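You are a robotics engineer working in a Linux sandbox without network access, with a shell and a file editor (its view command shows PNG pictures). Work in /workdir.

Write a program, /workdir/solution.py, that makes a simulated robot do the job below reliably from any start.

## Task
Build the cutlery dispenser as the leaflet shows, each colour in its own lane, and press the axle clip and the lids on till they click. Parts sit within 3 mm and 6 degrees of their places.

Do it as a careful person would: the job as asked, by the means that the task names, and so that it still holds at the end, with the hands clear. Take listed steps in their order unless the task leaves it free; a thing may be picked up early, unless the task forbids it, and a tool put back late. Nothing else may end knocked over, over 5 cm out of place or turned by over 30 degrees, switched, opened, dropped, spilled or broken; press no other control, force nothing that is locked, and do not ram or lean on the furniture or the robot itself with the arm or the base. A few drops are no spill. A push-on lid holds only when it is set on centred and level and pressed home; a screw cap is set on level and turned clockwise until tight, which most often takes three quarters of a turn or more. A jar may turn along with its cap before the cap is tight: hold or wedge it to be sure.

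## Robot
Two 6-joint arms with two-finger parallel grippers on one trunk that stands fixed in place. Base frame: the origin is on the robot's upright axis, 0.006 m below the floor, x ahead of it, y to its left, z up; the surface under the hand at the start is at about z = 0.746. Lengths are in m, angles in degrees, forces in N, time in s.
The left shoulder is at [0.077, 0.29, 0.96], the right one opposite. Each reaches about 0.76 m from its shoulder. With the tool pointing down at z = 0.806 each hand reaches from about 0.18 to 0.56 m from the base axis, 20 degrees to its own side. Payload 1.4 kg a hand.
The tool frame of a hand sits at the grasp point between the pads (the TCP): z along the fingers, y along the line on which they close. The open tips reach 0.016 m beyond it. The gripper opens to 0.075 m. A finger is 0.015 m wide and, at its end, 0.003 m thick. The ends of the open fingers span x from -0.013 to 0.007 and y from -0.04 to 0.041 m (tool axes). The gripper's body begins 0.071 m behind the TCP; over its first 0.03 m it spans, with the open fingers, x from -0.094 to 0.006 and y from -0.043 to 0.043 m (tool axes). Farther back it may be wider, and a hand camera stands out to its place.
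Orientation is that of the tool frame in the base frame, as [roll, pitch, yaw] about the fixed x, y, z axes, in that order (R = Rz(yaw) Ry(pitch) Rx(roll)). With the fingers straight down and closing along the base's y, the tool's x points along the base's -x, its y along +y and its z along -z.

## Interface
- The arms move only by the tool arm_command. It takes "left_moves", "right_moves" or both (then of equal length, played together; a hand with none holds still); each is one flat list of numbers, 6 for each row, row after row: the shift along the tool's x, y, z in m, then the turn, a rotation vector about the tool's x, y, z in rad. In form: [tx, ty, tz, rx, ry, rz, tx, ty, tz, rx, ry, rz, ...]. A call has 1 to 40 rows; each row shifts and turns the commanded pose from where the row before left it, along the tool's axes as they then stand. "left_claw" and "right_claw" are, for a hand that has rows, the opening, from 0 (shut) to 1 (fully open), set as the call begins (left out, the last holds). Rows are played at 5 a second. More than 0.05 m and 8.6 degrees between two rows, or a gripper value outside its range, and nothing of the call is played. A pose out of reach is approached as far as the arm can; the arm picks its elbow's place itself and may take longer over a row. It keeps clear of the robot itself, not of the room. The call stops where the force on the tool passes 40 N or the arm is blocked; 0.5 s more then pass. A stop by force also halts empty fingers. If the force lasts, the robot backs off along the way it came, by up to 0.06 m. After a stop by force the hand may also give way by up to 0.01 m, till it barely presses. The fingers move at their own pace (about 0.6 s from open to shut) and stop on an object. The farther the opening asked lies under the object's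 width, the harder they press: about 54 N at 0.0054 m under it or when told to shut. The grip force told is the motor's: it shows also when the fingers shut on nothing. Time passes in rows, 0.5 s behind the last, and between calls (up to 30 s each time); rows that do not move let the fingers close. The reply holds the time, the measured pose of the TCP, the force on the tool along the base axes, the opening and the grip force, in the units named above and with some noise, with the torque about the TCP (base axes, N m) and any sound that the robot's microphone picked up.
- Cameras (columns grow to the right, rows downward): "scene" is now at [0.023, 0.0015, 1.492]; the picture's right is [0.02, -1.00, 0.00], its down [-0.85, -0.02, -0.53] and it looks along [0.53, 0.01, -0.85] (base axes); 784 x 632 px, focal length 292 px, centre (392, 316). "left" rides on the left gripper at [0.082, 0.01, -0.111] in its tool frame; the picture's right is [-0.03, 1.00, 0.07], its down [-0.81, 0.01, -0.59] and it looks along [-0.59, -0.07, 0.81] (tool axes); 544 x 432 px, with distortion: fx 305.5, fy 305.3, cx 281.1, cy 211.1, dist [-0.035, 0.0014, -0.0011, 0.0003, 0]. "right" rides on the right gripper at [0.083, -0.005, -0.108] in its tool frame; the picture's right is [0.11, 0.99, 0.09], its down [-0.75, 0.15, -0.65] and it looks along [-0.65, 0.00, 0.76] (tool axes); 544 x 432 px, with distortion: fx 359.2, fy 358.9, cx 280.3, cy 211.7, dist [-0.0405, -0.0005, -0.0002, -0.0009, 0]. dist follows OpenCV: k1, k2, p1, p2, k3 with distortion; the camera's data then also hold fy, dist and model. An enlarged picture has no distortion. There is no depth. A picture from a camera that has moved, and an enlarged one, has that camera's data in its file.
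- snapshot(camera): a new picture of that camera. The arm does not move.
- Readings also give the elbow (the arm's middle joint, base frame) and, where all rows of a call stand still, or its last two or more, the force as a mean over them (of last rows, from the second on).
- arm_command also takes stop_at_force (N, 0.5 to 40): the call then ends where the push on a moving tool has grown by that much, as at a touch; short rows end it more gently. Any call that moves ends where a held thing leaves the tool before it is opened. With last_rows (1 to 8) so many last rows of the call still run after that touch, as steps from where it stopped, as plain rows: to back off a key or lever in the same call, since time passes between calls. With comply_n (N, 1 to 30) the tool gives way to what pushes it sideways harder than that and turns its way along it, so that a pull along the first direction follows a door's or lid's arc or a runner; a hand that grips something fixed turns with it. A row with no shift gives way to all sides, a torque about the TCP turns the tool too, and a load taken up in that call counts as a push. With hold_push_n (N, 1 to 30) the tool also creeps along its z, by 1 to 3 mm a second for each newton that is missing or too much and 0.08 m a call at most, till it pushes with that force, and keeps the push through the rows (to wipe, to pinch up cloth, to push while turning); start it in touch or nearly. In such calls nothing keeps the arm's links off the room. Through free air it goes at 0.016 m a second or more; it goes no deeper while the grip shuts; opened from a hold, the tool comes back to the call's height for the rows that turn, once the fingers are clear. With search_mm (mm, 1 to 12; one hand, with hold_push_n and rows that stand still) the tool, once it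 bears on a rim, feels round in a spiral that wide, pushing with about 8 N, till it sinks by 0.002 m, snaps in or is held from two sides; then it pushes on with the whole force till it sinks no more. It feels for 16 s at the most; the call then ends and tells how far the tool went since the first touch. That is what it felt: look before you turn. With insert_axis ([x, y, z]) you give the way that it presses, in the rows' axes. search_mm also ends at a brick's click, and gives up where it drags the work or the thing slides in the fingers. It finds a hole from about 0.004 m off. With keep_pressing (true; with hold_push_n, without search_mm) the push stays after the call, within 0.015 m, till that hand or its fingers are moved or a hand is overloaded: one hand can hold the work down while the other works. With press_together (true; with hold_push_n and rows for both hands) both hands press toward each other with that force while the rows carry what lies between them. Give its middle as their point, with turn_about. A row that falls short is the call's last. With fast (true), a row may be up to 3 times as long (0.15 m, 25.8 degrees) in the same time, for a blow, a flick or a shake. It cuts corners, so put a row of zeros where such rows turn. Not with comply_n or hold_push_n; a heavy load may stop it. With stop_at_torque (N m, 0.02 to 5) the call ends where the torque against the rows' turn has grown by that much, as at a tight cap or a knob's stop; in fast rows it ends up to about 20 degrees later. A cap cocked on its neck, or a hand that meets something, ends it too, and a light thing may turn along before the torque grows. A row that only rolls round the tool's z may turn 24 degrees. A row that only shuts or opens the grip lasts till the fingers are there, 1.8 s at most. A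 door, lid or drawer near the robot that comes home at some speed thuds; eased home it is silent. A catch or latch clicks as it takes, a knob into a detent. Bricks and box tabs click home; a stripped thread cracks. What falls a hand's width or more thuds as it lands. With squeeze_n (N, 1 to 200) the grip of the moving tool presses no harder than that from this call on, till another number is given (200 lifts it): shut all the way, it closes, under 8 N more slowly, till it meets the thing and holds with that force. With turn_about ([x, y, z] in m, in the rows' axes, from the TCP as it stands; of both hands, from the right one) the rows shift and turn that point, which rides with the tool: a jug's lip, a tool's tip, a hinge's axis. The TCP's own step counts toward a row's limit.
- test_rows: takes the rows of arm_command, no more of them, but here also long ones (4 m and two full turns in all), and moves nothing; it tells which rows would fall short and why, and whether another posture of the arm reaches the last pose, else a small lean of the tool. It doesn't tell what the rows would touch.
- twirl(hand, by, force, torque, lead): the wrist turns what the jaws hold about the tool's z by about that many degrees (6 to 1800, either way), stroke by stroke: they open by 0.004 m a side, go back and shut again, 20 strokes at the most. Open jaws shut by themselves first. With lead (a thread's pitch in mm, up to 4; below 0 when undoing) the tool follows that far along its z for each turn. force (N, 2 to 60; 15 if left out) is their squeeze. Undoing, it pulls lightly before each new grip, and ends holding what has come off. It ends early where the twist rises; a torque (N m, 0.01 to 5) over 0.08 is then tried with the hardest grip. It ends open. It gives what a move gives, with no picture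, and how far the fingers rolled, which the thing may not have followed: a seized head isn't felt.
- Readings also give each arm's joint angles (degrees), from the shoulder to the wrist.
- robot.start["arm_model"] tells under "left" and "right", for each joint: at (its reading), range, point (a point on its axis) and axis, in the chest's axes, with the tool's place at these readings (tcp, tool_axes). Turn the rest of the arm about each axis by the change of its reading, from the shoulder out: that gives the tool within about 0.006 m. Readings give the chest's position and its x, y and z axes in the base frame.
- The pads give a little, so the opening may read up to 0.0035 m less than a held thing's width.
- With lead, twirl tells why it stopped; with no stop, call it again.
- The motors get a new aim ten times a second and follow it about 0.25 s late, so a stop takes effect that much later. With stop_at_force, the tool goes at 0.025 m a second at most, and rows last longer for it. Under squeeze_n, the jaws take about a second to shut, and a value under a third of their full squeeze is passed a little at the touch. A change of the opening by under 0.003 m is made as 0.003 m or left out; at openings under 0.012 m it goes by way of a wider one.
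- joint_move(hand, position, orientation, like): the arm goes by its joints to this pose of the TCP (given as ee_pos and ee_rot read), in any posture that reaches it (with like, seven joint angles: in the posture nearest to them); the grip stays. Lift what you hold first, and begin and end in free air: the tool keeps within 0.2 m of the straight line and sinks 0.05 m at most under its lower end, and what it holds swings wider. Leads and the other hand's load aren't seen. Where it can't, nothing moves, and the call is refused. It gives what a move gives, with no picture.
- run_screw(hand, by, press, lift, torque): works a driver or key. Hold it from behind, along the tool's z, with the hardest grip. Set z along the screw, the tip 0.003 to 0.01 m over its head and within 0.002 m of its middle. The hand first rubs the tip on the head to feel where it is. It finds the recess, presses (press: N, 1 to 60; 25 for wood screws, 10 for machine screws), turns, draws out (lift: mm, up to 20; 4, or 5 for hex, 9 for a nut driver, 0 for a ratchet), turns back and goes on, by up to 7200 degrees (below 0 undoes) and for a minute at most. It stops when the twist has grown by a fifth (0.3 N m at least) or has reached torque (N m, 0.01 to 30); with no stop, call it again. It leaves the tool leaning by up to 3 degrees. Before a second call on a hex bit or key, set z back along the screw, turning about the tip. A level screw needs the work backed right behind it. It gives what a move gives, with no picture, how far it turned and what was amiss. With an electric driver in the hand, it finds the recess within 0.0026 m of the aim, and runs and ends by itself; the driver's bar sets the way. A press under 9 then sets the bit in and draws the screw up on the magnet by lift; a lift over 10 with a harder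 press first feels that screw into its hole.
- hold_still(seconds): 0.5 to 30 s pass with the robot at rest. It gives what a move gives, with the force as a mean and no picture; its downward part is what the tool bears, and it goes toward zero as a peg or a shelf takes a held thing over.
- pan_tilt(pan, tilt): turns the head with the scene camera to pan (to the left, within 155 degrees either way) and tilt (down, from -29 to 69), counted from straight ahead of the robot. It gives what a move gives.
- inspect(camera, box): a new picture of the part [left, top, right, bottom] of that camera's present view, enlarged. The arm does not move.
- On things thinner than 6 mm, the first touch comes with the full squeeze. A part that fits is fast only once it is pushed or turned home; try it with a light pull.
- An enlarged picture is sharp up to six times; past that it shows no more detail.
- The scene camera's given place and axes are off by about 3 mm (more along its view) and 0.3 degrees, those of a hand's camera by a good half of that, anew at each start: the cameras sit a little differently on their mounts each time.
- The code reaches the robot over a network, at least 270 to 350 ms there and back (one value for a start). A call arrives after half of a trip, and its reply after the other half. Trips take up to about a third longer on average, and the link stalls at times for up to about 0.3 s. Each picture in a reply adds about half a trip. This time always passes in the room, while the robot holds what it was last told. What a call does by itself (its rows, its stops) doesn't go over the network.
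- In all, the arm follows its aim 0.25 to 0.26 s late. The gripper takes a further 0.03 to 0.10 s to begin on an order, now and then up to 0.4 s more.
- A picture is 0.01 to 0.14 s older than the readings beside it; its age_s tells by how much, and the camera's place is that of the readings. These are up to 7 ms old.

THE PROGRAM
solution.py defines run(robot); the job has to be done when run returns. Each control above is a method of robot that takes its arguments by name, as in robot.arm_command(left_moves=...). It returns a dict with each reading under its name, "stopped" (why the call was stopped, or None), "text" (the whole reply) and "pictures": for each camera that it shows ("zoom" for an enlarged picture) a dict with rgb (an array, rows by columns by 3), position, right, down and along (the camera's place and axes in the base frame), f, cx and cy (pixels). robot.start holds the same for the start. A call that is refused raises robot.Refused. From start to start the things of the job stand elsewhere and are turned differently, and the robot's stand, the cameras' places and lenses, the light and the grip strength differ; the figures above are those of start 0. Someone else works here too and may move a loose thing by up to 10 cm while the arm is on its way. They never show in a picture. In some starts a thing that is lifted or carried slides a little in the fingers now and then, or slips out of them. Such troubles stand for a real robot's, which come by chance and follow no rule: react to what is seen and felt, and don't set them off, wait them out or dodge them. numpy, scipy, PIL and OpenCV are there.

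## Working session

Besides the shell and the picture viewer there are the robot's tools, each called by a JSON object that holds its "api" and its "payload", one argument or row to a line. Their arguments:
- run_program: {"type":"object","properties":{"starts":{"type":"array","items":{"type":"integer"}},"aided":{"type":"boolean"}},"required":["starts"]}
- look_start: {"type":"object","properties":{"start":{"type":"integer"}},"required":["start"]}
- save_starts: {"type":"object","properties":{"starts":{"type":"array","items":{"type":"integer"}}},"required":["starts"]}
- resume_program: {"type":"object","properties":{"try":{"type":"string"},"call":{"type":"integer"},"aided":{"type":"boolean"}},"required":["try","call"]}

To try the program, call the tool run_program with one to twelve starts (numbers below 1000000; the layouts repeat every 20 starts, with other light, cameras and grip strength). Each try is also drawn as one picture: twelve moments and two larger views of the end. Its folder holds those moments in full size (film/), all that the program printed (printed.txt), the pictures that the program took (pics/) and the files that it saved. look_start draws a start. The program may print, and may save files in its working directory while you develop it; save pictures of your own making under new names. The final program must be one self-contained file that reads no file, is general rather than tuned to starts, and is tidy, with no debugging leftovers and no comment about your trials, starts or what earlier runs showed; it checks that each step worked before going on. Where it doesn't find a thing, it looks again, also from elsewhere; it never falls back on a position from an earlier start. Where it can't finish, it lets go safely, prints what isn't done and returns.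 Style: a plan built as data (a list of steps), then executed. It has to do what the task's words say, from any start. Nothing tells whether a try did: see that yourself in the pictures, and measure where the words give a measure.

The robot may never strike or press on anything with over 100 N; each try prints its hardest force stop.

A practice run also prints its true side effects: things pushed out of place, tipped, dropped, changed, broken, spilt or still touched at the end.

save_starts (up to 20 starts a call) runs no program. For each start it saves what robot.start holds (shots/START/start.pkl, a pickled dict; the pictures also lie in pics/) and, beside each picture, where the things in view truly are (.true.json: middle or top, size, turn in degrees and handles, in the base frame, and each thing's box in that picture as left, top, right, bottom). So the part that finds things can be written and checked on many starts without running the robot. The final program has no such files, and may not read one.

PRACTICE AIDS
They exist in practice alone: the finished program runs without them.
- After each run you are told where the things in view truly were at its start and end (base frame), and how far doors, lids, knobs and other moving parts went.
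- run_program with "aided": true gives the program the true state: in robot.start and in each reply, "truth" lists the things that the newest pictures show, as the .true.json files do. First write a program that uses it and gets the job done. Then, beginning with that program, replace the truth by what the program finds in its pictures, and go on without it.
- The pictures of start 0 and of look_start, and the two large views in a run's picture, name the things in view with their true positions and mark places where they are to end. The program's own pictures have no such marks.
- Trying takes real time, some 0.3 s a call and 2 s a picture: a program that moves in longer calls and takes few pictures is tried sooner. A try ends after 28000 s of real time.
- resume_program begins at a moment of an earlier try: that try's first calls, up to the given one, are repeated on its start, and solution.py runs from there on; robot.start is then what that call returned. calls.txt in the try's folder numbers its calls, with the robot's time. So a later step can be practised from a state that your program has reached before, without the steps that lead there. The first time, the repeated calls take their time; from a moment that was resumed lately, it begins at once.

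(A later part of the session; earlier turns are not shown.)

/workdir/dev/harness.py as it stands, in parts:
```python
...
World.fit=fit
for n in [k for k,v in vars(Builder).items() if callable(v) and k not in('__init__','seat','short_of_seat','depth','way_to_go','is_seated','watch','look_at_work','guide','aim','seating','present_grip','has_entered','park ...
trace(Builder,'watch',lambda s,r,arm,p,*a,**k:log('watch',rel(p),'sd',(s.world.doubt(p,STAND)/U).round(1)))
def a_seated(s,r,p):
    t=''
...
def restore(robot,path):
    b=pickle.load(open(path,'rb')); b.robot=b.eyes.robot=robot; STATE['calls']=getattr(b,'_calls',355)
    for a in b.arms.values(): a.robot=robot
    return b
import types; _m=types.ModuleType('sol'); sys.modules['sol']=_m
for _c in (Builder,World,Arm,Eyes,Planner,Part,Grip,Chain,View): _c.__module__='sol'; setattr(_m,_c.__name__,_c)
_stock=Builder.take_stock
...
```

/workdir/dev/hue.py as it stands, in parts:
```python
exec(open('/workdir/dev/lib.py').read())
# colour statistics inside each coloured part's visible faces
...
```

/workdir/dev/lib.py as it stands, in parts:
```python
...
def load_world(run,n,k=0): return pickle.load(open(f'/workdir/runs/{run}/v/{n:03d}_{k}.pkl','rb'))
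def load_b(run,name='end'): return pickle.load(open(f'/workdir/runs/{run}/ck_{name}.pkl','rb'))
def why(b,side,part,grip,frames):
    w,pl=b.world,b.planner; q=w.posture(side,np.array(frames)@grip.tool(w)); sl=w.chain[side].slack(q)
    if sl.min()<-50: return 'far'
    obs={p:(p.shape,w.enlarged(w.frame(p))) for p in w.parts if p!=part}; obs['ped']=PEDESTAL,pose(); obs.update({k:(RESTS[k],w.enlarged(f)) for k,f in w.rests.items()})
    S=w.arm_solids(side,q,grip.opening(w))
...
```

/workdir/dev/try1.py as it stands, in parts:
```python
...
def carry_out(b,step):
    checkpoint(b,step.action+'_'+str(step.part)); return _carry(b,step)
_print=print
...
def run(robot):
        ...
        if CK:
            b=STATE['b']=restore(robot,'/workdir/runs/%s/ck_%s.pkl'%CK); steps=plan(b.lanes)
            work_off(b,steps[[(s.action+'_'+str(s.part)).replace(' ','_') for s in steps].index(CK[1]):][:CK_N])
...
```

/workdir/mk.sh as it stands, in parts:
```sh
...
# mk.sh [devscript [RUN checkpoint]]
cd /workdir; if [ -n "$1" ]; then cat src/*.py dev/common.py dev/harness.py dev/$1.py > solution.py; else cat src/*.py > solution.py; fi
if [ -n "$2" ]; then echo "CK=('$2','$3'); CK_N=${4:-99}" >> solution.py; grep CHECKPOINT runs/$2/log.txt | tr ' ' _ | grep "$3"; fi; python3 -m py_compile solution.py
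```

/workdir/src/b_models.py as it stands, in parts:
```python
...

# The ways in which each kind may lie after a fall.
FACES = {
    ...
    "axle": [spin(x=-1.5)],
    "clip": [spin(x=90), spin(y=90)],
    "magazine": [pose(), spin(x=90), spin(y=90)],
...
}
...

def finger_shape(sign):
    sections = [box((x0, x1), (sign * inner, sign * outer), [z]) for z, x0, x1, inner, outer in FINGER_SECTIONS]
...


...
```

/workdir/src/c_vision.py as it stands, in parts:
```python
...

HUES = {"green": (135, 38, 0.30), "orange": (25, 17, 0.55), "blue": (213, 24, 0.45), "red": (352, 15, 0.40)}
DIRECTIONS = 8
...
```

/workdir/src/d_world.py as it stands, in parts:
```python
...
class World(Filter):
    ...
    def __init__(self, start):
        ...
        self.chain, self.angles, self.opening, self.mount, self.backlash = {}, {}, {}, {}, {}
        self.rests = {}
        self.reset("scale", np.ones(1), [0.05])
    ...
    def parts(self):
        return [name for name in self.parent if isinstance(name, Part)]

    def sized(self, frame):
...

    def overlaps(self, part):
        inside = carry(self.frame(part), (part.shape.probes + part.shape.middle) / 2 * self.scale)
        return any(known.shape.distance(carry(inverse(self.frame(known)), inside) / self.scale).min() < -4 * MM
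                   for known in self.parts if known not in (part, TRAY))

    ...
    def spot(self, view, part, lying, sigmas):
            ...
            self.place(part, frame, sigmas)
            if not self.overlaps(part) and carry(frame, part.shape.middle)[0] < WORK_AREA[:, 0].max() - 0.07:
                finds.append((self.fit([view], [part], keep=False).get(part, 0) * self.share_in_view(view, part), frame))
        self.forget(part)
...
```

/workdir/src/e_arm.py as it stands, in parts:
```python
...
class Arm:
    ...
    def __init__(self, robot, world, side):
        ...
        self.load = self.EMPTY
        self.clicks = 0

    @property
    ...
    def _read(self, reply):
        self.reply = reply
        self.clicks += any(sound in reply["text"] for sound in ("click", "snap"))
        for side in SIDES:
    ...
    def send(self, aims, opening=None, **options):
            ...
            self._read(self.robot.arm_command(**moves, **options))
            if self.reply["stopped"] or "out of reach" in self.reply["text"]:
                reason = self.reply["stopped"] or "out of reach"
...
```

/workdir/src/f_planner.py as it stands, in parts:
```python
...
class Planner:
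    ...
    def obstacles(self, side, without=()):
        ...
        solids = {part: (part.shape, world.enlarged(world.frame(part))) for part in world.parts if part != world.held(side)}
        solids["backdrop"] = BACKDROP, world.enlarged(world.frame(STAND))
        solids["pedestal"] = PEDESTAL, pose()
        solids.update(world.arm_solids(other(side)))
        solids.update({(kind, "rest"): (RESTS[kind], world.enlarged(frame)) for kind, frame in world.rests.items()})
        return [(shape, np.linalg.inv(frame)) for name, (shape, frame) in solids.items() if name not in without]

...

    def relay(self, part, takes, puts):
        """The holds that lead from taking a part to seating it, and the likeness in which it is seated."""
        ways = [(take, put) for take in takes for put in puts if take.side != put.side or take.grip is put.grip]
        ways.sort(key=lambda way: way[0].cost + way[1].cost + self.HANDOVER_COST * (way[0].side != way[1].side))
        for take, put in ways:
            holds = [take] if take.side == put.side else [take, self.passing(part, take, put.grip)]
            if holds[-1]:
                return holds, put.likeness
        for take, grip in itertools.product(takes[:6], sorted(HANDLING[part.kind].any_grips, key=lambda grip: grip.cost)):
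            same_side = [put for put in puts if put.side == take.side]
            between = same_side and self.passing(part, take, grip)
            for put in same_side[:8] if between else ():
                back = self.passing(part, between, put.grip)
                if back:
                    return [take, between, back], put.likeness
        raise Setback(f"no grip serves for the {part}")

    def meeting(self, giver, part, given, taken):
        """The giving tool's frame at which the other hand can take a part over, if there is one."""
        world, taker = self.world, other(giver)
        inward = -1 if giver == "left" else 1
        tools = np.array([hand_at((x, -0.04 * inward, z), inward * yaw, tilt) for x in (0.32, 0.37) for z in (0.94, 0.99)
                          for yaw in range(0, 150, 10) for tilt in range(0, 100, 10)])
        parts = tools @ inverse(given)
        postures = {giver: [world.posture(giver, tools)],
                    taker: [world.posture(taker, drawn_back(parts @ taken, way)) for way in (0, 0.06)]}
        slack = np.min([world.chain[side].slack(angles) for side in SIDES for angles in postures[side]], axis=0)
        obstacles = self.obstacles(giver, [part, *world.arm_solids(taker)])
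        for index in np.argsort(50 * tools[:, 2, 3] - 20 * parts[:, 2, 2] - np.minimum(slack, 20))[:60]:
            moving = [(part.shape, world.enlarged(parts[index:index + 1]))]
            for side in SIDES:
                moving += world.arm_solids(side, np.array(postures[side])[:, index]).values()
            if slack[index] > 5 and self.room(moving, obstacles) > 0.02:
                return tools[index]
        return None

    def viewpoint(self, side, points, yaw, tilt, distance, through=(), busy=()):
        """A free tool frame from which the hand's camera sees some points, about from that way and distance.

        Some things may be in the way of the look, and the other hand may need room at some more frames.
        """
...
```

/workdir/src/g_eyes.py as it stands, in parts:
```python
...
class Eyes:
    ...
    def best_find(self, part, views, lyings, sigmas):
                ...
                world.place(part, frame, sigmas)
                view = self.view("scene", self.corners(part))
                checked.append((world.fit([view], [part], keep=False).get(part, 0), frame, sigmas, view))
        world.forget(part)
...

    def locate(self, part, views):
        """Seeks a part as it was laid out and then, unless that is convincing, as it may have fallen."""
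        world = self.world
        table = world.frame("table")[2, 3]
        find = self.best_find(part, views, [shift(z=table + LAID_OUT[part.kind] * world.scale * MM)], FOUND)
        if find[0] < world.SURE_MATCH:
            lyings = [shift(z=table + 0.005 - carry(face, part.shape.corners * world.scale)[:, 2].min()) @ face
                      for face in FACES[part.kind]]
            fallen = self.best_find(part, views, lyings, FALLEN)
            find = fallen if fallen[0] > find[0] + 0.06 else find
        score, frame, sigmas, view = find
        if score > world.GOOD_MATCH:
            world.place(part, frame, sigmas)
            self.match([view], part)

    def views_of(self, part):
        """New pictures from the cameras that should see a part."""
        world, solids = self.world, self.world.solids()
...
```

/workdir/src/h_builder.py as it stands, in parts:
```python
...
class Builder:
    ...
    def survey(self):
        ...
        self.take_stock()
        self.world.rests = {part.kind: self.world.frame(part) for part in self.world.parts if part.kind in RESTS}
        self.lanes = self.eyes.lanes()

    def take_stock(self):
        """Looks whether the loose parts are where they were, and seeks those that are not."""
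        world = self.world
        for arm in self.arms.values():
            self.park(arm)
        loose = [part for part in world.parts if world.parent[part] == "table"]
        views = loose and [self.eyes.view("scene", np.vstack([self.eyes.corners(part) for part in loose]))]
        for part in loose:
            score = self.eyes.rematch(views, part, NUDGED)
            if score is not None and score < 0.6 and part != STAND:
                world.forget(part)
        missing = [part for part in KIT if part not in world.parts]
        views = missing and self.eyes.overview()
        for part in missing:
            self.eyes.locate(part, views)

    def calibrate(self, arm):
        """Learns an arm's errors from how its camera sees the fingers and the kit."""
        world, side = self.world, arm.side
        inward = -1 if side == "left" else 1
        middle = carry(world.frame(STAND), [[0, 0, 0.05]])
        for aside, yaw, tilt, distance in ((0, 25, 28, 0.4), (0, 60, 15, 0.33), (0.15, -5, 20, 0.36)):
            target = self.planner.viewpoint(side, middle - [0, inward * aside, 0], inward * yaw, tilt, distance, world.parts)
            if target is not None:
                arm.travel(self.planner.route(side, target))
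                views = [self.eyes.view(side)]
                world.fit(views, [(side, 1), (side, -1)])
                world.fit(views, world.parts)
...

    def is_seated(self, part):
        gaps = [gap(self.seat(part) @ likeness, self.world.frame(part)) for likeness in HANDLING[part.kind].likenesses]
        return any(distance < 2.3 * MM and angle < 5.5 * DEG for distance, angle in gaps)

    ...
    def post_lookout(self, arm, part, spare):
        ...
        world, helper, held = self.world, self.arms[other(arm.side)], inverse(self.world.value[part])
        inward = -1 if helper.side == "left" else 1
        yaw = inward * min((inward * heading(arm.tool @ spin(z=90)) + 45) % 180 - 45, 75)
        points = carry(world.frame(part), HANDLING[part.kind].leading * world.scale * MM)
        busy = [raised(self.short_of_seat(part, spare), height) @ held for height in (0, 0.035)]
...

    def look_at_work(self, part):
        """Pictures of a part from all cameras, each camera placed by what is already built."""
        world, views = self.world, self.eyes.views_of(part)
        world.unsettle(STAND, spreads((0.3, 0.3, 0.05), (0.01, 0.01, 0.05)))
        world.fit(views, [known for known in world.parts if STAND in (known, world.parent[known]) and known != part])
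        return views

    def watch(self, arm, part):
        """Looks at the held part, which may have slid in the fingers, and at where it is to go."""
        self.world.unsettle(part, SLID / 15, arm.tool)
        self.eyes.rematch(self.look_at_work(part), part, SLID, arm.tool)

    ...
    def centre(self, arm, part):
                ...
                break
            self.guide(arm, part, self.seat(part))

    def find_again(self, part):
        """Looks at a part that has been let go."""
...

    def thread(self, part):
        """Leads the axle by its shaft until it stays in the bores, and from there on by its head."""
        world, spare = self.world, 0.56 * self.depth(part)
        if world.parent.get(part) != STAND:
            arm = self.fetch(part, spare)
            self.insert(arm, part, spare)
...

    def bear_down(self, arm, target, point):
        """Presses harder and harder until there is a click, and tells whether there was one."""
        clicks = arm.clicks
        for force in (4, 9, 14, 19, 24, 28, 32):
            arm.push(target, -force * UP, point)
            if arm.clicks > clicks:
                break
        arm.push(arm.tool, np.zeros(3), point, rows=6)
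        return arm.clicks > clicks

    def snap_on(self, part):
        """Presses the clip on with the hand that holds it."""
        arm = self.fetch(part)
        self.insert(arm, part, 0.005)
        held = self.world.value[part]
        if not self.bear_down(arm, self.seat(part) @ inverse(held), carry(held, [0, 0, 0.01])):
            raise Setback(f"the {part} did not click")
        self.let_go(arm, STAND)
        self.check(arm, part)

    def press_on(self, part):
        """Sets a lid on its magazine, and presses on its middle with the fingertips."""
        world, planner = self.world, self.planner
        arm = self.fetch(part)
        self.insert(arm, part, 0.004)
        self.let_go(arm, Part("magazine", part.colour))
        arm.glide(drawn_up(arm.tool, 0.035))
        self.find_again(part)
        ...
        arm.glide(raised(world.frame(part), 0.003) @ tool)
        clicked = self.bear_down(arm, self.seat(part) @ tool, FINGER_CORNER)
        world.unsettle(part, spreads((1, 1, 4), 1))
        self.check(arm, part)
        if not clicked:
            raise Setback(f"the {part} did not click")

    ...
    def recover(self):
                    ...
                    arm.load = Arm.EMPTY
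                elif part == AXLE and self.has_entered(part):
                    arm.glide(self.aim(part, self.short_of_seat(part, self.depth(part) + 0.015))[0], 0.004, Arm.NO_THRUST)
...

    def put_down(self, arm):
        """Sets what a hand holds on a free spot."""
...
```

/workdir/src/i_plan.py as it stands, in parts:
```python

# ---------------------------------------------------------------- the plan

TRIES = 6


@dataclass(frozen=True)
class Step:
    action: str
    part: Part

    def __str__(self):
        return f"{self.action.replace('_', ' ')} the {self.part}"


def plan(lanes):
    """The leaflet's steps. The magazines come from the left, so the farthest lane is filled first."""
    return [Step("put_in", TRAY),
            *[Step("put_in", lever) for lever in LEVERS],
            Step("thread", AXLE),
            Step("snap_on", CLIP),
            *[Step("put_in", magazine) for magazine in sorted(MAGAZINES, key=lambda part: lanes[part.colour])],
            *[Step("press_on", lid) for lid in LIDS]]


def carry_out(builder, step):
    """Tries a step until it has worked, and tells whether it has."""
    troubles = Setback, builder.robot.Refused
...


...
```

```bash
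cd /workdir && grep -n 'rests' src/*.py | cut -c1-60; python3 - <<'E'
exec(open('dev/ed.py').read())
sub('c','"orange": (25, 17, 0.55)','"orange": (27, 17, 0.55)')
sub('c','"red": (352, 15, 0.40)','"red": (359, 18, 0.45)')
sub('b','"clip": [spin(x=90), spin(y=90)],','"clip": [pose(), spin(x=90), spin(y=90)],')
sub('b','# The ways in which each kind may lie after a fall.','# The ways in which each kind can lie by itself.')
sub('d','self.rests = {}','self.laid_out = {}')
sub('h','self.world.rests = {part.kind: self.world.frame(part) for part in self.world.parts if part.kind in RESTS}','self.world.laid_out = {part: self.world.frame(part) for part in self.world.parts}')
sub('f','''        solids.update({(kind, "rest"): (RESTS[kind], world.enlarged(frame)) for kind, frame in world.rests.items()})
''','''        solids.update({(part, "rest"): (RESTS[part.kind], world.enlarged(frame))
                       for part, frame in world.laid_out.items() if part.kind in RESTS})
''')
redef('f','relay','''
    def relay(self, part, takes, puts):
        """The holds that lead from taking a part to seating it and the likeness in which it is seated, if there are any."""
        ways = [(take, put) for take in takes for put in puts if take.side != put.side or take.grip is put.grip]
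        ways.sort(key=lambda way: way[0].cost + way[1].cost + self.HANDOVER_COST * (way[0].side != way[1].side))
        for take, put in ways:
            holds = [take] if take.side == put.side else [take, self.passing(part, take, put.grip)]
            if holds[-1]:
                return holds, put.likeness
        return None

    def clearings(self, part, faces):
        """Frames in which the part can lie where flat parts have lain."""
        world, obstacles = self.world, self.obstacles("left", [part, *self.world.arm_solids("right")])
        for former, place in world.laid_out.items():
            if former.kind in ("tray", "lid", "magazine"):
                lengthwise = place[:3, np.ptp(former.shape.corners, axis=0).argmax()]
                for face, along, yaw in itertools.product(faces, (0, -0.06, 0.06), range(0, 360, 30)):
                    corners = carry(face, part.shape.corners * world.scale)
                    lying = shift(*-corners.mean(0)[:2], -corners[:, 2].min()) @ face
                    frame = shift(*along * lengthwise) @ place @ spin(z=yaw) @ lying
                    if self.room([(part.shape, world.enlarged(frame)[None])], obstacles, floor=0) > 0.012:
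                        yield frame

    def stopover(self, part, takes, puts, faces):
        """A hold to take the part with and a frame to set it down at, best one from which it can be seated."""
        obstacles = self.obstacles("left", [part, *self.world.arm_solids("right")])

        def strain(hold, frame):
            return self.strain(hold.side, part, hold.grip, [frame, raised(frame, 0.04)], obstacles) + hold.cost

        best = math.inf, None, None
        for frame in self.clearings(part, faces):
            cost, index = min((strain(take, frame), index) for index, take in enumerate(takes[:12:3]))
            if cost < best[0]:
                cost += min([20] + [strain(put, frame @ likeness)
                                    for put in puts[:6] for likeness in HANDLING[part.kind].likenesses])
                best = min(best, (cost, takes[3 * index], frame), key=lambda way: way[0])
        if best[1] is None:
            raise Setback(f"there is no room to set the {part} down")
        return best[1:]
''')
redef('h','fetch','''
    def ways_to_hold(self, part, spare):
        """The holds in which the part can be had now, and those in which it can be seated."""
        world, planner, side = self.world, self.planner, self.world.parent.get(part)
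        if side in SIDES:
            takes, seating = [self.present_hold(side)], self.seating(part, spare)
            return takes, planner.holds(part, seating, [takes[0].grip], [side]) or planner.holds(part, seating)
        self.take_stock()
        if part not in world.parts:
            raise Setback(f"the {part} is not to be seen")
        lifting = [world.frame(part), raised(world.frame(part), 0.04)]
        return planner.holds(part, lifting, HANDLING[part.kind].any_grips), planner.holds(part, self.seating(part, spare))

    def fetch(self, part, spare=0.0):
        """Gets the part into a hand that can seat it, if need be by way of the other hand or a board."""
        for _ in range(3):
            takes, puts = self.ways_to_hold(part, spare)
            if not takes or not puts:
                break
            relay = self.planner.relay(part, takes, puts)
            if relay:
                holds, likeness = relay
                self.turned[part] = self.turned.get(part, pose()) @ likeness
                self.pick_up(part, holds[0])
                for hold in holds[1:]:
                    self.hand_over(part, hold)
                return self.arms[holds[-1].side]
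            take, frame = self.planner.stopover(part, takes, puts, FACES[part.kind])
            self.pick_up(part, take)
            self.set_down(self.arms[take.side], frame)
        raise Setback(f"no grip serves for the {part}")

    def pick_up(self, part, hold):
        if self.world.parent[part] != hold.side:
            self.lift(self.grasp(part, hold))

    def set_down(self, arm, frame):
        world, part = self.world, self.world.held(arm.side)

        def target(height):
            return raised(frame, height) @ inverse(world.value[part])

        arm.travel(self.planner.route(arm.side, target(0.02)), pace=0.025)
        self.watch(arm, part)
        arm.glide(target(0.004), 0.004)
        arm.settle(target(0.002), FINGERTIPS, np.eye(3), 1.5 * MM)
        arm.glide(target(-0.001), 0.002, Arm.NO_THRUST)
        self.let_go(arm, "table")
        arm.glide(drawn_up(arm.tool, 0.045), 0.005)
''')
redef('h','present_grip','''
    def present_hold(self, side):
        return Hold(0, side, self.grips[side].slid_to(self.world, self.world.value[self.world.held(side)]), pose())
''')
redef('h','put_down','''
    def put_away(self, arm):
        """Sets down what a hand still holds."""
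        part = self.world.held(arm.side)
        if part:
            faces = FACES[part.kind] + [pose(self.world.frame(part)[:3, :3])]
            self.set_down(arm, self.planner.stopover(part, [self.present_hold(arm.side)], [], faces)[1])
''')
sub('i','''        if builder.world.held(arm.side):
            builder.put_down(arm)
''','''        builder.put_away(arm)
''')
sub('h','''                break
            self.guide(arm, part, self.seat(part))
''','''                break
            self.guide(arm, part, self.short_of_seat(part, max(self.way_to_go(part), 0) + 2 * MM))
            self.slide_in(arm, part, 0)
''')
sub('dev/lib.py','{k:(RESTS[k],w.enlarged(f)) for k,f in w.rests.items()}','{k.kind+"rest":(RESTS[k.kind],w.enlarged(f)) for k,f in w.laid_out.items() if k.kind in RESTS}')
sub('dev/lib.py',"def load_b(run,name='end'): return pickle.load(open(f'/workdir/runs/{run}/ck_{name}.pkl','rb'))","""def load_b(run,name='end'):
    b=pickle.load(open(f'/workdir/runs/{run}/ck_{name}.pkl','rb'))
    if not hasattr(b.world,'laid_out'):
        w0=pickle.load(open(f'/workdir/runs/{run}/ck_put_in_tray.pkl','rb')).world; b.world.laid_out={p:w0.frame(p) for p in w0.parts}
    return b""")
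sub('dev/harness.py',"    for a in b.arms.values(): a.robot=robot\n","""    for a in b.arms.values(): a.robot=robot
    if not hasattr(b.world,'laid_out'):
        w0=pickle.load(open(os.path.dirname(path)+'/ck_put_in_tray.pkl','rb')).world; b.world.laid_out={p:w0.frame(p) for p in w0.parts}
""")
E
cat > tmp/a.py <<'E'
exec(open('dev/lib.py').read())
for r in ('025_start29','025_start30'):
    b=load_b(r,'end'); w=b.world; p=CLIP; pl=b.planner
    fr=[w.frame(p),raised(w.frame(p),.04)]
    t=time.time();takes=pl.holds(p,fr,HANDLING['clip'].any_grips); puts=pl.holds(p,b.seating(p,0))
    print(pl.relay(p,takes,puts),time.time()-t)
    h,f=pl.stopover(p,takes,puts,FACES['clip']); print(h.grip.corner[:3,2],f[:3,3],heading(f),f[2,2],time.time()-t)
M=pickle.load(open('/workdir/runs/025_start20/moves.pkl','rb'))
for i,m in enumerate(M):
    if m[0]=='left' and not m[1] and len(m[4])==3 and 60<i<100: print(i,np.degrees(m[5]),np.degrees(m[6]))
E
python3 tmp/a.py
```

```text
src/b_models.py:81:# The rests that stay on the boards when 
src/d_world.py:64:        self.rests = {}
src/f_planner.py:128:        solids.update({(kind, "rest"): 
src/h_builder.py:28:        self.world.rests = {part.kind: s
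None 0.26762866973876953
[ 0.  0. -1.] [ 0.35 -0.22  0.75] 131.27500899003746 0.9999641027441731 0.9925265312194824
None 0.18189334869384766
[ 0.  0. -1.] [ 0.34 -0.19  0.75] -64.62891112137228 0.9999928956589661 1.0728142261505127
64 [ 44.35  47.9   76.5   19.02 115.6   31.87] [ 44.9   49.55  75.54  21.09 116.45  31.4 ]
96 [-34.61  10.09 147.94 -19.88  59.99 -30.53] [-34.64  11.31 148.61 -20.46  60.65 -31.05]
```

```bash
cd /workdir && python3 - <<'E'
exec(open('dev/ed.py').read())
sub('e','''            if self.reply["stopped"] or "out of reach" in self.reply["text"]:''','''            if self.reply["stopped"] or (len(aims) > 1 and "out of reach" in self.reply["text"]):''')
sub('dev/harness.py',"'present_grip'","'present_hold','pick_up','ways_to_hold'")
E
./mk.sh try1 025_start30 snap_on_clip 1
```

```text
_633__CHECKPOINT_snap_on_clip_call_336
```

{"api": "resume_program", "payload": {
  "try": "025_start30",
  "call": 336,
  "aided": true
}}

```text
start 30: the program ran to its end; ended at 784 s after 71 calls; force stops 0; side effects: none; picture: runs/026_start30/film.png
truly, at the start (base frame, m): dispenser stand middle [0.601, 0.034, 0.785], turned -96.0 degrees; catch tray middle [0.341, -0.248, 0.766], turned 86.0 degrees; green lever middle [0.406, 0.406, 0.773], turned -89.0 degrees; green magazine middle [0.602, 0.337, 0.81], turned 83.0 degrees; orange lever middle [0.414, 0.303, 0.773], turned -94.0 degrees; orange magazine middle [0.6, 0.243, 0.81], turned -86.0 degrees; blue lever middle [0.416, 0.247, 0.773], turned -94.0 degrees; blue magazine middle [0.598, 0.395, 0.81], turned 83.0 degrees; lever axle middle [0.404, -0.278, 0.772], turned 178.0 degrees; green magazine lid middle [0.517, -0.286, 0.763], turned -103.0 degrees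; orange magazine lid middle [0.528, -0.215, 0.763], turned -104.0 degrees; blue magazine lid middle [0.516, -0.369, 0.763], turned 90.0 degrees; axle clip middle [0.331, -0.361, 0.776], turned 91.0 degrees; axle board middle [0.467, -0.28, 0.76], turned -92.0 degrees; magazine board middle [0.53, 0.321, 0.756], turned -86.0 degrees
truly, at the end (base frame, m): dispenser stand middle [0.601, 0.034, 0.785], turned -96.0 degrees; catch tray middle [0.486, 0.036, 0.765], turned 84.0 degrees; green lever middle [0.533, 0.097, 0.82], turned -96.0 degrees; green magazine middle [0.603, 0.337, 0.81], turned 83.0 degrees; orange lever middle [0.526, 0.032, 0.82], turned -97.0 degrees; orange magazine middle [0.601, 0.243, 0.81], turned -86.0 degrees; blue lever middle [0.519, -0.033, 0.82], turned -96.0 degrees; blue magazine middle [0.599, 0.395, 0.81], turned 83.0 degrees; lever axle middle [0.543, 0.03, 0.811], turned 174.0 degrees; green magazine lid middle [0.517, -0.286, 0.763], turned -103.0 degrees; orange magazine lid middle [0.528, -0.215, 0.763], turned -104.0 degrees; blue magazine lid middle [0.516, -0.369, 0.763], turned 90.0 degrees; axle clip middle [0.554, 0.139, 0.824], turned 84.0 degrees; axle board middle [0.467, -0.28, 0.76], turned -92.0 degrees; magazine board middle [0.531, 0.32, 0.756], turned -86.0 degrees
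The dispenser is built.
```

```bash
cd /workdir && ./lg $(ls runs | tail -1) 0 2000 'fit|mv|settled' | head -60
```

```text
 0 CHECKPOINT snap_on_clip call 336
 0 snap_on clip
 0 fetch clip
 0 take_stock
 641 grasp clip right 0.0 grip([-3 0 26] z[0 0 -1] c0.0)
 656 close_on right clip grip([-3 0 26] z[0 0 -1] c0.0)
 657 fingers (0, 200) 0.0053 59.8
 657 lift right
 662 set_down right [344 -191 749]
 669 watch [-173.4 -350.5 -30.1 -0.4 -1.1 -58.2] sd [0.8 0.6 1.2 0.7 0.6 0.8]
 676 let_go right table
 677 fingers (np.float64(0.017750658436028063),) 0.0175 0.0
 681 take_stock
 685 grasp clip left 0.4 grip([0 0 26] z[0.57 0 -0.82] c0.9)
 711 close_on left clip grip([0 0 26] z[0.57 0 -0.82] c0.9)
 712 fingers (0, 200) 0.0053 60.5
 712 lift left
 718 insert left clip 0.0050
 727 post_lookout left clip 0.0050
 734 watch [-1.7 -0.3 29.3 0.2 0.3 -0.5] sd [0.5 0.3 0.5 0.5 1.3 0.7]
 738 watch [3.2 1 18.7 0.1 -0.1 -0.4] sd [0.4 0.3 0.4 0.5 1 0.6]
 751 watch [0.8 0.1 16.5 -0.3 0.2 -0.7] sd [0.4 0.2 0.4 0.4 0.9 0.6]
 757 slide_in left clip 0.0050
 758 bear_down left [552 138 839] [0.01 0 0.03]
 760 push l [0 0 -4] F [3.3, -1.2, 3.9] tip [554.6 138.2 809.9] rot [0.3 -0.2 -0.4] [-0.4 0.3 1.3 -0.5 -0.2 0.1]
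 762 TEXT ['heard: snap'] None
 762 push l [0 0 -9] F [-4.7, 1.3, 9.4] tip [554.2 138.6 807] rot [-0.4 0.3 0] [-0.9 0.7 -1.6 0.3 0.3 0.2]
 765 push l [0 0 0] F [-4.5, 0.8, 0.7] tip [555.8 138.3 808.5] rot [0 -0.3 0] [0.8 0.7 -0.1 0.3 0 0.2]
 765 let_go left stand
 766 fingers (np.float64(0.017750521454363094),) 0.0175 0.1
 766 check left clip
 768 find_again clip
 768 SEATED clip True [0.7 -0.2 0.4 0.4 -0.8 0.2] true [-0.4 -0.5 2.4 0 0 0]
 768 put_away left
 777 put_away right
 784 SAY The dispenser is built.
 784 CHECKPOINT end call 407
```

```bash
cd /workdir && ./lg 025_start22 875 1104 'fit|mv|settled|fingers|take_st|fetch|lift|close_on|post_look|find_ag|check |let_go' | sed -E 's/rot .*//; s/ sd .*//' | head -64
```

```text
 888 watch [-2.8 1 24.2 -1 0.6 0.2]
 891 watch [0.3 0.7 11.7 0 0.1 0.1]
 896 slide_in right green lid 0.0040
 915 bear_down right [592 72 922] [0.01 0 0.02]
 917 push r [0 0 -4] F [-0.7, 0.7, 6.2] tip [601.6 81 910.1] 
 918 push r [0 0 -9] F [2.5, 2.1, 9.4] tip [595.3 76.7 908] 
 920 TEXT ['heard: snap'] None
 920 push r [0 0 -14] F [-1.2, -0.1, 14.4] tip [599.2 78.7 902.3] 
 923 push r [0 0 0] F [-1.9, -1.2, 0.9] tip [604.2 78.8 911.5] 
 925 SEATED green lid True [-0.6 0.4 0.6 0.3 -0.1 0.2] true [-0.3 0.5 2 -0.1 -0.4 0.1]
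 925 CHECKPOINT press_on_orange lid call 472
 925 press_on orange lid
 935 grasp orange lid right 0.7 grip([-30 0 3] z[0.77 0 -0.64] c1.3)
 955 insert right orange lid 0.0040
 969 watch [-2.4 1 23.3 -0.3 1.3 0]
 973 watch [-0.2 0.1 10.3 0 0.4 0]
 978 slide_in right orange lid 0.0040
 996 bear_down right [602 7 923] [0.01 0 0.02]
 998 push r [0 0 -4] F [3.9, 2.7, 4.1] tip [610.1 12.2 912.1] 
1000 push r [0 0 -9] F [-2.4, -1.7, 9.4] tip [609 11.4 906.9] 
1002 push r [0 0 -14] F [1.7, 0.9, 12.8] tip [605.4 9.1 905.2] 
1003 TEXT ['heard: snap'] None
1003 push r [0 0 -19] F [-1.5, -1.2, 17.7] tip [609.3 10.5 898.1] 
1006 push r [0 0 0] F [-1.8, -1.1, 0.0] tip [615.8 11.6 911.3] 
1008 SEATED orange lid True [-0.1 0.5 1.2 0.1 0.1 0.2] true [0.6 0.6 2.1 -0.1 -0.3 0.2]
1008 CHECKPOINT press_on_blue lid call 515
1008 press_on blue lid
1017 grasp blue lid right 0.8 grip([-50 0 3] z[0.64 0 -0.77] c1.5)
1035 insert right blue lid 0.0040
1051 watch [-0.9 -1.9 24.7 -0.3 0.3 0.1]
1055 watch [0.4 -1.8 12.7 -0.3 0 -0.2]
1058 watch [-0.1 0.4 12.7 0.3 0 0.1]
1064 slide_in right blue lid 0.0040
1083 bear_down right [614 -60 924] [0.01 0 0.02]
1085 push r [0 0 -4] F [0.1, 0.8, 6.5] tip [622.9 -56.7 910.1] 
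1087 push r [0 0 -9] F [-3.0, -0.9, 8.1] tip [620.7 -56.9 907] 
1088 push r [0 0 -14] F [2.6, 0.3, 11.6] tip [617.2 -58.2 906.6] 
1090 TEXT ['heard: snap'] None
1090 push r [0 0 -19] F [-1.3, -0.7, 18.9] tip [619.4 -56.3 899] 
1093 push r [0 0 0] F [-2.0, -1.7, 0.6] tip [625.3 -55.3 911.9] 
1095 SEATED blue lid True [-0.7 0.3 1 0.4 -0.1 0.1] true [0.3 0.2 1.9 0 -0.4 0.2]
1104 SAY The dispenser is built.
1104 CHECKPOINT end call 563
```

```bash
cd /workdir && sed -n '/^def scan/,$p' src/c_vision.py; sed -n 1,22p src/a_geometry.py; cat dev/r2.py | head -30
```

```text
def scan(view, eye, part, lying, scale, tint, rng):
    """The likeliest few places (x, y, heading) of a part that lies as that frame does, moved about."""
    shape, turned = part.shape, 60 if part == STAND else 180
    lying = shift(*-carry(lying, shape.middle * scale)[:2]) @ lying
    above = carry(inverse(lying), lying[:3, 3] + [-0.4, 0, 1])
    open_edges = np.flatnonzero(shape.normals.any((1, 2)) & ~shape.hides(above, shape.points, -0.05 * MM)
                                & (~shape.smooth | ((shape.normals @ unit(above)).prod(1) < 0)))
    emphasis = np.cumsum(np.sqrt(shape.emphasis[open_edges]))
    some = open_edges[np.searchsorted(emphasis, (np.arange(70) + 0.5) / 70 * emphasis[-1])]
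    upright = lying[:3, :3].T
    points = carry(lying, shape.points[some] * scale)
    ends = np.c_[np.vstack([points, points + shape.tangents[some] @ upright * MM]), np.ones(2 * len(some))]
    normals = shape.normals[some] @ upright
    reaches, near_tint = view.reaches, cv2.dilate(tint, np.ones((3, 3), np.uint8))
    middle_of_tint = cv2.erode(tint, np.ones((5, 5), np.uint8)) * (part.colour != "plain")

    def cost(places, slack):
        frames = np.tile(np.eye(4), (len(places), 1, 1))
        frames[:, :3, :3] = Rotation.from_rotvec(places[:, 2:] * UP).as_matrix()
        frames[:, :2, 3] = places[:, :2]
        local = ends.astype(np.float32) @ (inverse(eye) @ frames)[:, :3].transpose(0, 2, 1).astype(np.float32)
        pixels, ahead = np.split(view.project(local), 2, axis=1)
        run = ahead - pixels
        facing = np.rint(np.arctan2(-run[..., 0], run[..., 1]) / math.pi * DIRECTIONS).astype(int) % DIRECTIONS
        toward = np.einsum("gi,gij->gj", eye[:3, 3] - lying[2, 3] * UP - frames[:, :3, 3], frames[:, :3, :3])
        first, second = toward @ normals[:, 0].T > 0, toward @ normals[:, 1].T > 0
        column, row = np.clip(pixels + 0.5, 0, view.size - 1).astype(int).transpose(2, 0, 1)
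        miss = (np.minimum(reaches[facing, row, column] / slack, 1) + 1 - near_tint[row, column]
                + (first != second) * middle_of_tint[row, column])
        miss[~view.shows(pixels)] = 1.2
        return (miss * (first | second)).sum(1) / np.maximum((first | second).sum(1), 1)

    guesses = edge_guesses(view, eye, points, shape.tangents[some] @ upright, near_tint, 60000, rng)
    guesses = guesses[np.cos(guesses[:, 2]) >= math.cos(turned * DEG)][:60000 if part.colour == "plain" else 5000]
    if len(guesses) < 50:
        return []
    pixel = (eye[2, 3] - lying[2, 3]) / view.focal
    units = np.array([pixel, pixel, 1.5 * pixel / shape.radius])
    costs = np.concatenate([cost(chunk, 9) for chunk in np.array_split(guesses, 1 + len(guesses) // 3000)])
    places = guesses[np.argsort(costs)[:200]]
    lengthwise = np.linalg.svd(points[:, :2] - points[:, :2].mean(0))[2][0] @ [1, 1j] * shape.radius
    for stride, kept in ((4, 200), (3, 150), (3, 100), (2.5, 100), (2, 70), (2, 70), (1.5, 50), (1, 50), (0.6, 50)):
        tries = places[:, None] + rng.normal(size=(len(places), 28, 3)) * units * stride * (np.arange(28) > 12)[:, None]
        # A long part fits almost as well when it is slid lengthwise or turned end for end.
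        slides = np.exp(1j * places[:, 2:]) * lengthwise * rng.normal(0, 0.2, (len(places), 12))
        tries[:, :12] += np.stack([slides.real, slides.imag, np.resize([0, math.pi * (turned > 90)], slides.shape)], -1)
        costs = cost(tries.reshape(-1, 3), 2 + 1.5 * stride).reshape(len(places), -1)
        places = tries[np.arange(len(places)), costs.argmin(1)][np.argsort(costs.min(1))[:kept]]
    distinct = []
    for place in places:
        if all(np.abs((place - known) / units).max() > 4 for known in distinct):
            distinct.append(place)
    return [shift(x, y) @ spin(z=angle / DEG) @ lying for x, y, angle in distinct[:6]]
"""Builds the cutlery dispenser: tray, levers, axle, clip, magazines, lids.

The arms' readings are off by degrees, so every move is steered by sight: the edges of solid
models of the parts are matched with the pictures, and one Kalman filter turns the matches into
the parts' poses, the kit's size and the errors of the arms and cameras.
"""
import contextlib
import functools
import itertools
import math
from dataclasses import dataclass

import cv2
import numpy as np
from scipy.spatial import ConvexHull
from scipy.spatial.transform import Rotation

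cv2.setNumThreads(1)

MM = 0.001
DEG = math.pi / 180
UP = np.array([0.0, 0.0, 1.0])
from r1 import *
for i in range(20):
    r,t=load(i); B,s=truth_frames(t['things'] if isinstance(t,dict) else t); ch={sd:Chain(r['arm_model'][sd],r['chest position']) for sd in SIDES}
    def rng(sd,S,p,up,yaw,sl=3):
        ok=[t for t in range(-45,95,5) if all(ch[sd].slack(ch[sd].solve(S@hand_at(np.array(p)*MM*s+[0,0,u],yaw,t)))>sl for u in(0,up))]
        return '%3d..%2d'%(ok[0],ok[-1]) if ok else '   --  '
    S=B[STAND]
    print('%2d'%i,(carry(S,np.array([-10,110,80])*MM*s)*1000).round(),'%3.0f'%heading(S),'R face',rng('right',S,(-10,110,83),.025,0),'R edge',rng('right',S,(-10,110,83),.025,90),'L face',rng('left',S,(-10,110,83),.025,0),'| clip',(B[CLIP][:2,3]*1000).round(),'%3.0f'%heading(B[CLIP]),rng('right',B[CLIP],(0,0,26),.03,0),'L',rng('left',B[CLIP],(0,0,26),.03,-90))
```

```bash
cd /workdir && python3 - <<'E'
exec(open('dev/ed.py').read())
sub('d','''        return [name for name in self.parent if isinstance(name, Part)]
''','''        return [name for name in self.parent if isinstance(name, Part) and self.knows(name)]

    def knows(self, name):
        return not isinstance(name, Part) or (name in self.parent and self.knows(self.parent[name]))
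''')
sub('d','''for known in self.parts if known not in (part, TRAY))''','''for known in self.parts if known not in (part, TRAY) and (part != STAND or self.parent[known] == "table"))''')
sub('f','''        solids["backdrop"] = BACKDROP, world.enlarged(world.frame(STAND))
''','''        if STAND in solids:
            solids["backdrop"] = BACKDROP, solids[STAND][1]
''')
sub('g','''                view = self.view("scene", self.corners(part))
                checked''','''                view = self.view("scene", self.corners(part)) if views[0].camera == "scene" else views[0]
                checked''')
redef('g','locate','''
    def locate(self, part, views):
        """Seeks a part as it was laid out and then, unless that is convincing, as it may have fallen."""
        world, size = self.world, self.world.scale * MM
        table = world.frame("table")[2, 3]
        find = self.best_find(part, views, [shift(z=table + LAID_OUT[part.kind] * size)], FOUND)
        for ground in (5, TOP, DECK + MAGAZINE_HEIGHT)[:3 if part in LIDS else 2]:
            if find[0] < world.SURE_MATCH:
                lyings = [shift(z=table + ground * size - carry(face, part.shape.corners * world.scale)[:, 2].min()) @ face
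                          for face in FACES[part.kind]]
                fallen = self.best_find(part, views, lyings, FALLEN)
                find = fallen if fallen[0] > find[0] + 0.06 else find
        score, frame, sigmas, view = find
        if score > world.GOOD_MATCH:
            world.place(part, frame, sigmas)
            self.match([view], part)
''')
sub('d','''            if not self.overlaps(part) and carry(frame, part.shape.middle)[0] < WORK_AREA[:, 0].max() - 0.07:
''','''            if self.is_borne(part) and not self.overlaps(part):
''')
sub('d','''    def overlaps(self, part):''','''    def is_borne(self, part):
        """Whether the part lies on the table, or else over the stand."""
        corners = carry(self.frame(part), part.shape.corners * self.scale)
        if corners[:, 2].min() < self.frame("table")[2, 3] + 0.03:
            return corners[:, 0].mean() < WORK_AREA[:, 0].max() - 0.07
        if not self.knows(STAND):
            return False
        x, y, _ = carry(inverse(self.frame(STAND)), corners.mean(0)) / self.scale / MM
        return FRONT - 15 < x < POCKET_BACK and abs(y) < SIDE

    def overlaps(self, part):''')
redef('h','survey','''
    def survey(self, stand):
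        """Finds the kit and reads the lanes' colours."""
        if "scene camera" not in self.world.value:
            for arm in self.arms.values():
                arm.jump(resting(arm.side))
            self.robot.pan_tilt(pan=0, tilt=55)
            self.eyes.view("scene")
        self.seek(stand)
        self.world.laid_out = {part: self.world.frame(part) for part in self.world.parts}
        self.lanes = self.eyes.lanes()

    def seek(self, *parts):
        """Looks for parts from the head and, as long as one is missing, with the hands' cameras."""
        world = self.world
        self.take_stock()
        for y, x in itertools.product((0.35, 0.1, -0.1, -0.35), (0.42, 0.6)):
            missing = [part for part in parts if not world.knows(part)]
            view = missing and self.look_down(self.arms[SIDES[y < 0]], (x, y, 0.76), 30 * np.sign(y) * (abs(y) > 0.2) - 30 * np.sign(y), 30, 0.38)
            for part in missing if view else ():
                self.eyes.locate(part, [view])
        for part in parts:
            if not world.knows(part):
                raise Setback(f"the {part} is not to be seen")

    def look_down(self, arm, point, yaw, tilt, distance):
        """A hand's picture of a point, if it can take one. The yaw counts toward the other hand."""
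        self.park(self.arms[other(arm.side)])
        target = self.planner.viewpoint(arm.side, np.array([point]), inward(arm.side) * yaw, tilt, distance, self.world.parts)
        if target is None:
            return None
        arm.travel(self.planner.route(arm.side, target))
        return self.eyes.view(arm.side)
'''.replace('30 * np.sign(y) * (abs(y) > 0.2) - 30 * np.sign(y), 30, 0.38','35 - 100 * abs(y), 30, 0.38'))
redef('h','take_stock','''
    def take_stock(self):
        """Looks whether the loose parts are where they were, and seeks those that are not."""
        world = self.world
        for arm in self.arms.values():
            self.park(arm)
        loose = [part for part in world.parts if world.parent[part] == "table"]
        views = loose and [self.eyes.view("scene", np.vstack([self.eyes.corners(part) for part in loose]))]
        for part in loose:
            score = self.eyes.rematch(views, part, NUDGED)
            if score is not None and score < 0.6:
                world.forget(part)
        views = len(world.parts) < len(KIT) and self.eyes.overview()
        for part in KIT:
            if part not in world.parent:
                self.eyes.locate(part, views)
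''')
redef('h','calibrate','''
    def calibrate(self, arm):
        """Learns an arm's errors from how its camera sees the fingers and the kit."""
        world, side = self.world, arm.side
        middle = carry(world.frame(STAND), [0, 0, 0.05])
        for aside, yaw, tilt, distance in ((0, 25, 28, 0.4), (0, 60, 15, 0.33), (0.15, -5, 20, 0.36)):
            view = self.look_down(arm, middle - [0, inward(side) * aside, 0], yaw, tilt, distance)
            if view:
                world.fit([view], [(side, 1), (side, -1)])
                world.fit([view], world.parts)
''')
sub('b','''def finger_shape(sign):''','''def inward(side):
    """The sign of a turn, or of a step along y, toward the other hand."""
    return -1 if side == "left" else 1


def finger_shape(sign):''')
sub('f','''        inward = -1 if giver == "left" else 1
        tools = np.array([hand_at((x, -0.04 * inward, z), inward * yaw, tilt) for x in (0.32, 0.37) for z in (0.94, 0.99)
                          for yaw''','''        tools = np.array([hand_at((x, -0.04 * inward(giver), z), inward(giver) * yaw, tilt) for x in (0.32, 0.37)
                          for z in (0.94, 0.99) for yaw''')
sub('h','''        inward = -1 if helper.side == "left" else 1
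        yaw = inward * min((inward * heading(arm.tool @ spin(z=90)) + 45) % 180 - 45, 75)
''','''        sense = inward(helper.side)
        yaw = sense * min((sense * heading(arm.tool @ spin(z=90)) + 45) % 180 - 45, 75)
''')
redef('h','ways_to_hold','''
    def ways_to_hold(self, part, spare):
        """The holds in which the part can be had now, and those in which it can be seated."""
        world, planner, side = self.world, self.planner, self.world.parent.get(part)
        if side not in SIDES or not world.knows(STAND):
            self.seek(STAND, part)
        lifting, seating = [world.frame(part), raised(world.frame(part), 0.04)], self.seating(part, spare)
        if side not in SIDES:
            return planner.holds(part, lifting, HANDLING[part.kind].any_grips), planner.holds(part, seating)
        present = self.present_hold(side)
        return [present], planner.holds(part, seating, [present.grip], [side]) or planner.holds(part, seating)
''')
redef('h','look_at_work','''
    def look_at_work(self, part):
        """Pictures of a part from all cameras, each camera placed by what is already built."""
        world, views = self.world, self.eyes.views_of(part)
        world.unsettle(STAND, spreads((0.3, 0.3, 0.05), (0.01, 0.01, 0.05)))
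        built = [known for known in world.parts if STAND in (known, world.parent[known]) and known != part]
        if world.fit(views, built).get(STAND, 1) < world.SURE_MATCH and self.eyes.rematch(views, STAND, NUDGED) < 0.45:
            world.forget(STAND)
            raise Setback(f"the {STAND} is not where it was")
        return views
''')
sub('h','elif part == AXLE and self.has_entered(part):','elif part == AXLE and world.knows(STAND) and self.has_entered(part):')
sub('h','''    def thread(self, part):''','''    def confirm(self, part):
        """Looks whether a part that only lies in its place is still there, and puts it back if it is not."""
        self.seek(STAND, part)
        if self.world.parent[part] == STAND:
            self.find_again(part)
        if not self.is_seated(part, leeway=1.2):
            self.put_in(part)

    def thread(self, part):''')
sub('h','def is_seated(self, part):','def is_seated(self, part, leeway=1.0):')
sub('h','distance < 2.3 * MM and angle < 5.5 * DEG','distance < 2.3 * MM * leeway and angle < 5 * DEG * leeway')
sub('h','''        if world.parent.get(part) != STAND:
            arm = self.fetch(part, spare)''','''        if not world.knows(STAND):
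            self.seek(STAND)
        if world.parent.get(part) != STAND:
            arm = self.fetch(part, spare)''')
redef('h','bear_down','''
    def bear_down(self, arm, target, point):
        """Presses harder and harder until there is a click."""
        for force in (4, 9, 14, 19, 24, 28, 32):
            if not arm.heard_click:
                arm.push(target, -force * UP, point)
        arm.push(arm.tool, np.zeros(3), point, rows=6)
''')
redef('h','snap_on','''
    def snap_on(self, part):
        """Presses the clip on with the hand that holds it."""
        arm = self.fetch(part)
        arm.heard_click = False
        try:
            self.insert(arm, part, 0.005)
            held = self.world.value[part]
            self.bear_down(arm, self.seat(part) @ inverse(held), carry(held, [0, 0, 0.01]))
        except Setback:
            if not arm.heard_click:
                raise
        if not arm.heard_click:
            raise Setback(f"the {part} did not click")
        self.let_go(arm, STAND)
        arm.glide(drawn_up(arm.tool, 0.035))
''')
sub('h','''        clicked = self.bear_down(arm, self.seat(part) @ tool, FINGER_CORNER)
        world.unsettle(part, spreads((1, 1, 4), 1))
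        self.check(arm, part)
        if not clicked:
            raise''','''        arm.heard_click = False
        with contextlib.suppress(Setback):
            self.bear_down(arm, self.seat(part) @ tool, FINGER_CORNER)
        arm.glide(drawn_up(arm.tool, 0.035))
        if not arm.heard_click:
            raise''')
sub('e','self.clicks = 0\n','self.heard_click = False\n\n    def __str__(self):\n        return f"{self.side} arm"\n')
sub('e','self.clicks += any(','self.heard_click |= any(')
sub('h','def put_away(self, arm)','def unload(self, arm)')
open('src/i_plan.py','w').write('''

# ---------------------------------------------------------------- the plan

TRIES = 6


@dataclass(frozen=True)
class Step:
    action: str
    subject: object

    def __str__(self):
        return f"{self.action.replace('_', ' ')} the {self.subject}"


def preparation(arms):
    return [Step("survey", STAND), *[Step("calibrate", arm) for arm in arms]]


def assembly(lanes):
    """The leaflet's steps. The magazines come from the left, so the farthest lane is filled first."""
    return [Step("put_in", TRAY),
            *[Step("put_in", lever) for lever in LEVERS],
            *[Step("confirm", part) for part in (TRAY, *LEVERS)],
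            Step("thread", AXLE),
            Step("snap_on", CLIP),
            *[Step("put_in", magazine) for magazine in sorted(MAGAZINES, key=lambda part: lanes.get(part.colour, 0))],
            *[Step("press_on", lid) for lid in LIDS],
            Step("confirm", TRAY)]


def clearing_up(arms):
    return [Step(action, arm) for action in ("unload", "park") for arm in arms]


def carry_out(builder, step):
    """Tries a step until it has worked, and tells whether it has."""
    troubles = Setback, builder.robot.Refused
    for _ in range(TRIES):
        try:
            getattr(builder, step.action)(step.subject)
            return True
        except troubles as trouble:
            print(f"{step}: {trouble}")
            with contextlib.suppress(*troubles):
                builder.recover()
    return False


def work_off(builder, steps):
    """Carries steps out in their order until one fails, and returns those that are left."""
    return list(itertools.dropwhile(functools.partial(carry_out, builder), steps))


def run(robot):
    builder = Builder(robot)
    arms = builder.arms.values()
    undone = work_off(builder, preparation(arms))
    undone += assembly(builder.lanes) if undone else work_off(builder, assembly(builder.lanes))
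    undone += [step for step in clearing_up(arms) if not carry_out(builder, step)]
    print("Not done: " + "; ".join(map(str, undone)) if undone else "The dispenser is built.")
''')
sub('dev/try1.py','step.part','step.subject'); sub('dev/try1.py','s.part','s.subject'); sub('dev/try1.py','plan(b.lanes)','assembly(b.lanes)')
sub('dev/try1.py',"    checkpoint(b,step.action+'_'+str(step.subject)); return","    if step.action not in('unload','park','calibrate','survey','confirm'): checkpoint(b,step.action+'_'+str(step.subject))\n    return")
sub('dev/harness.py','def a_seated(s,r,p):','def a_seated(s,r,p,**k):')
sub('dev/harness.py','a.robot=robot\n','a.robot=robot; a.heard_click=False\n')
sub('dev/harness.py',"'ways_to_hold'","'ways_to_hold','seek','unload'")
E
./mk.sh try1
```

```text
(no output)
```

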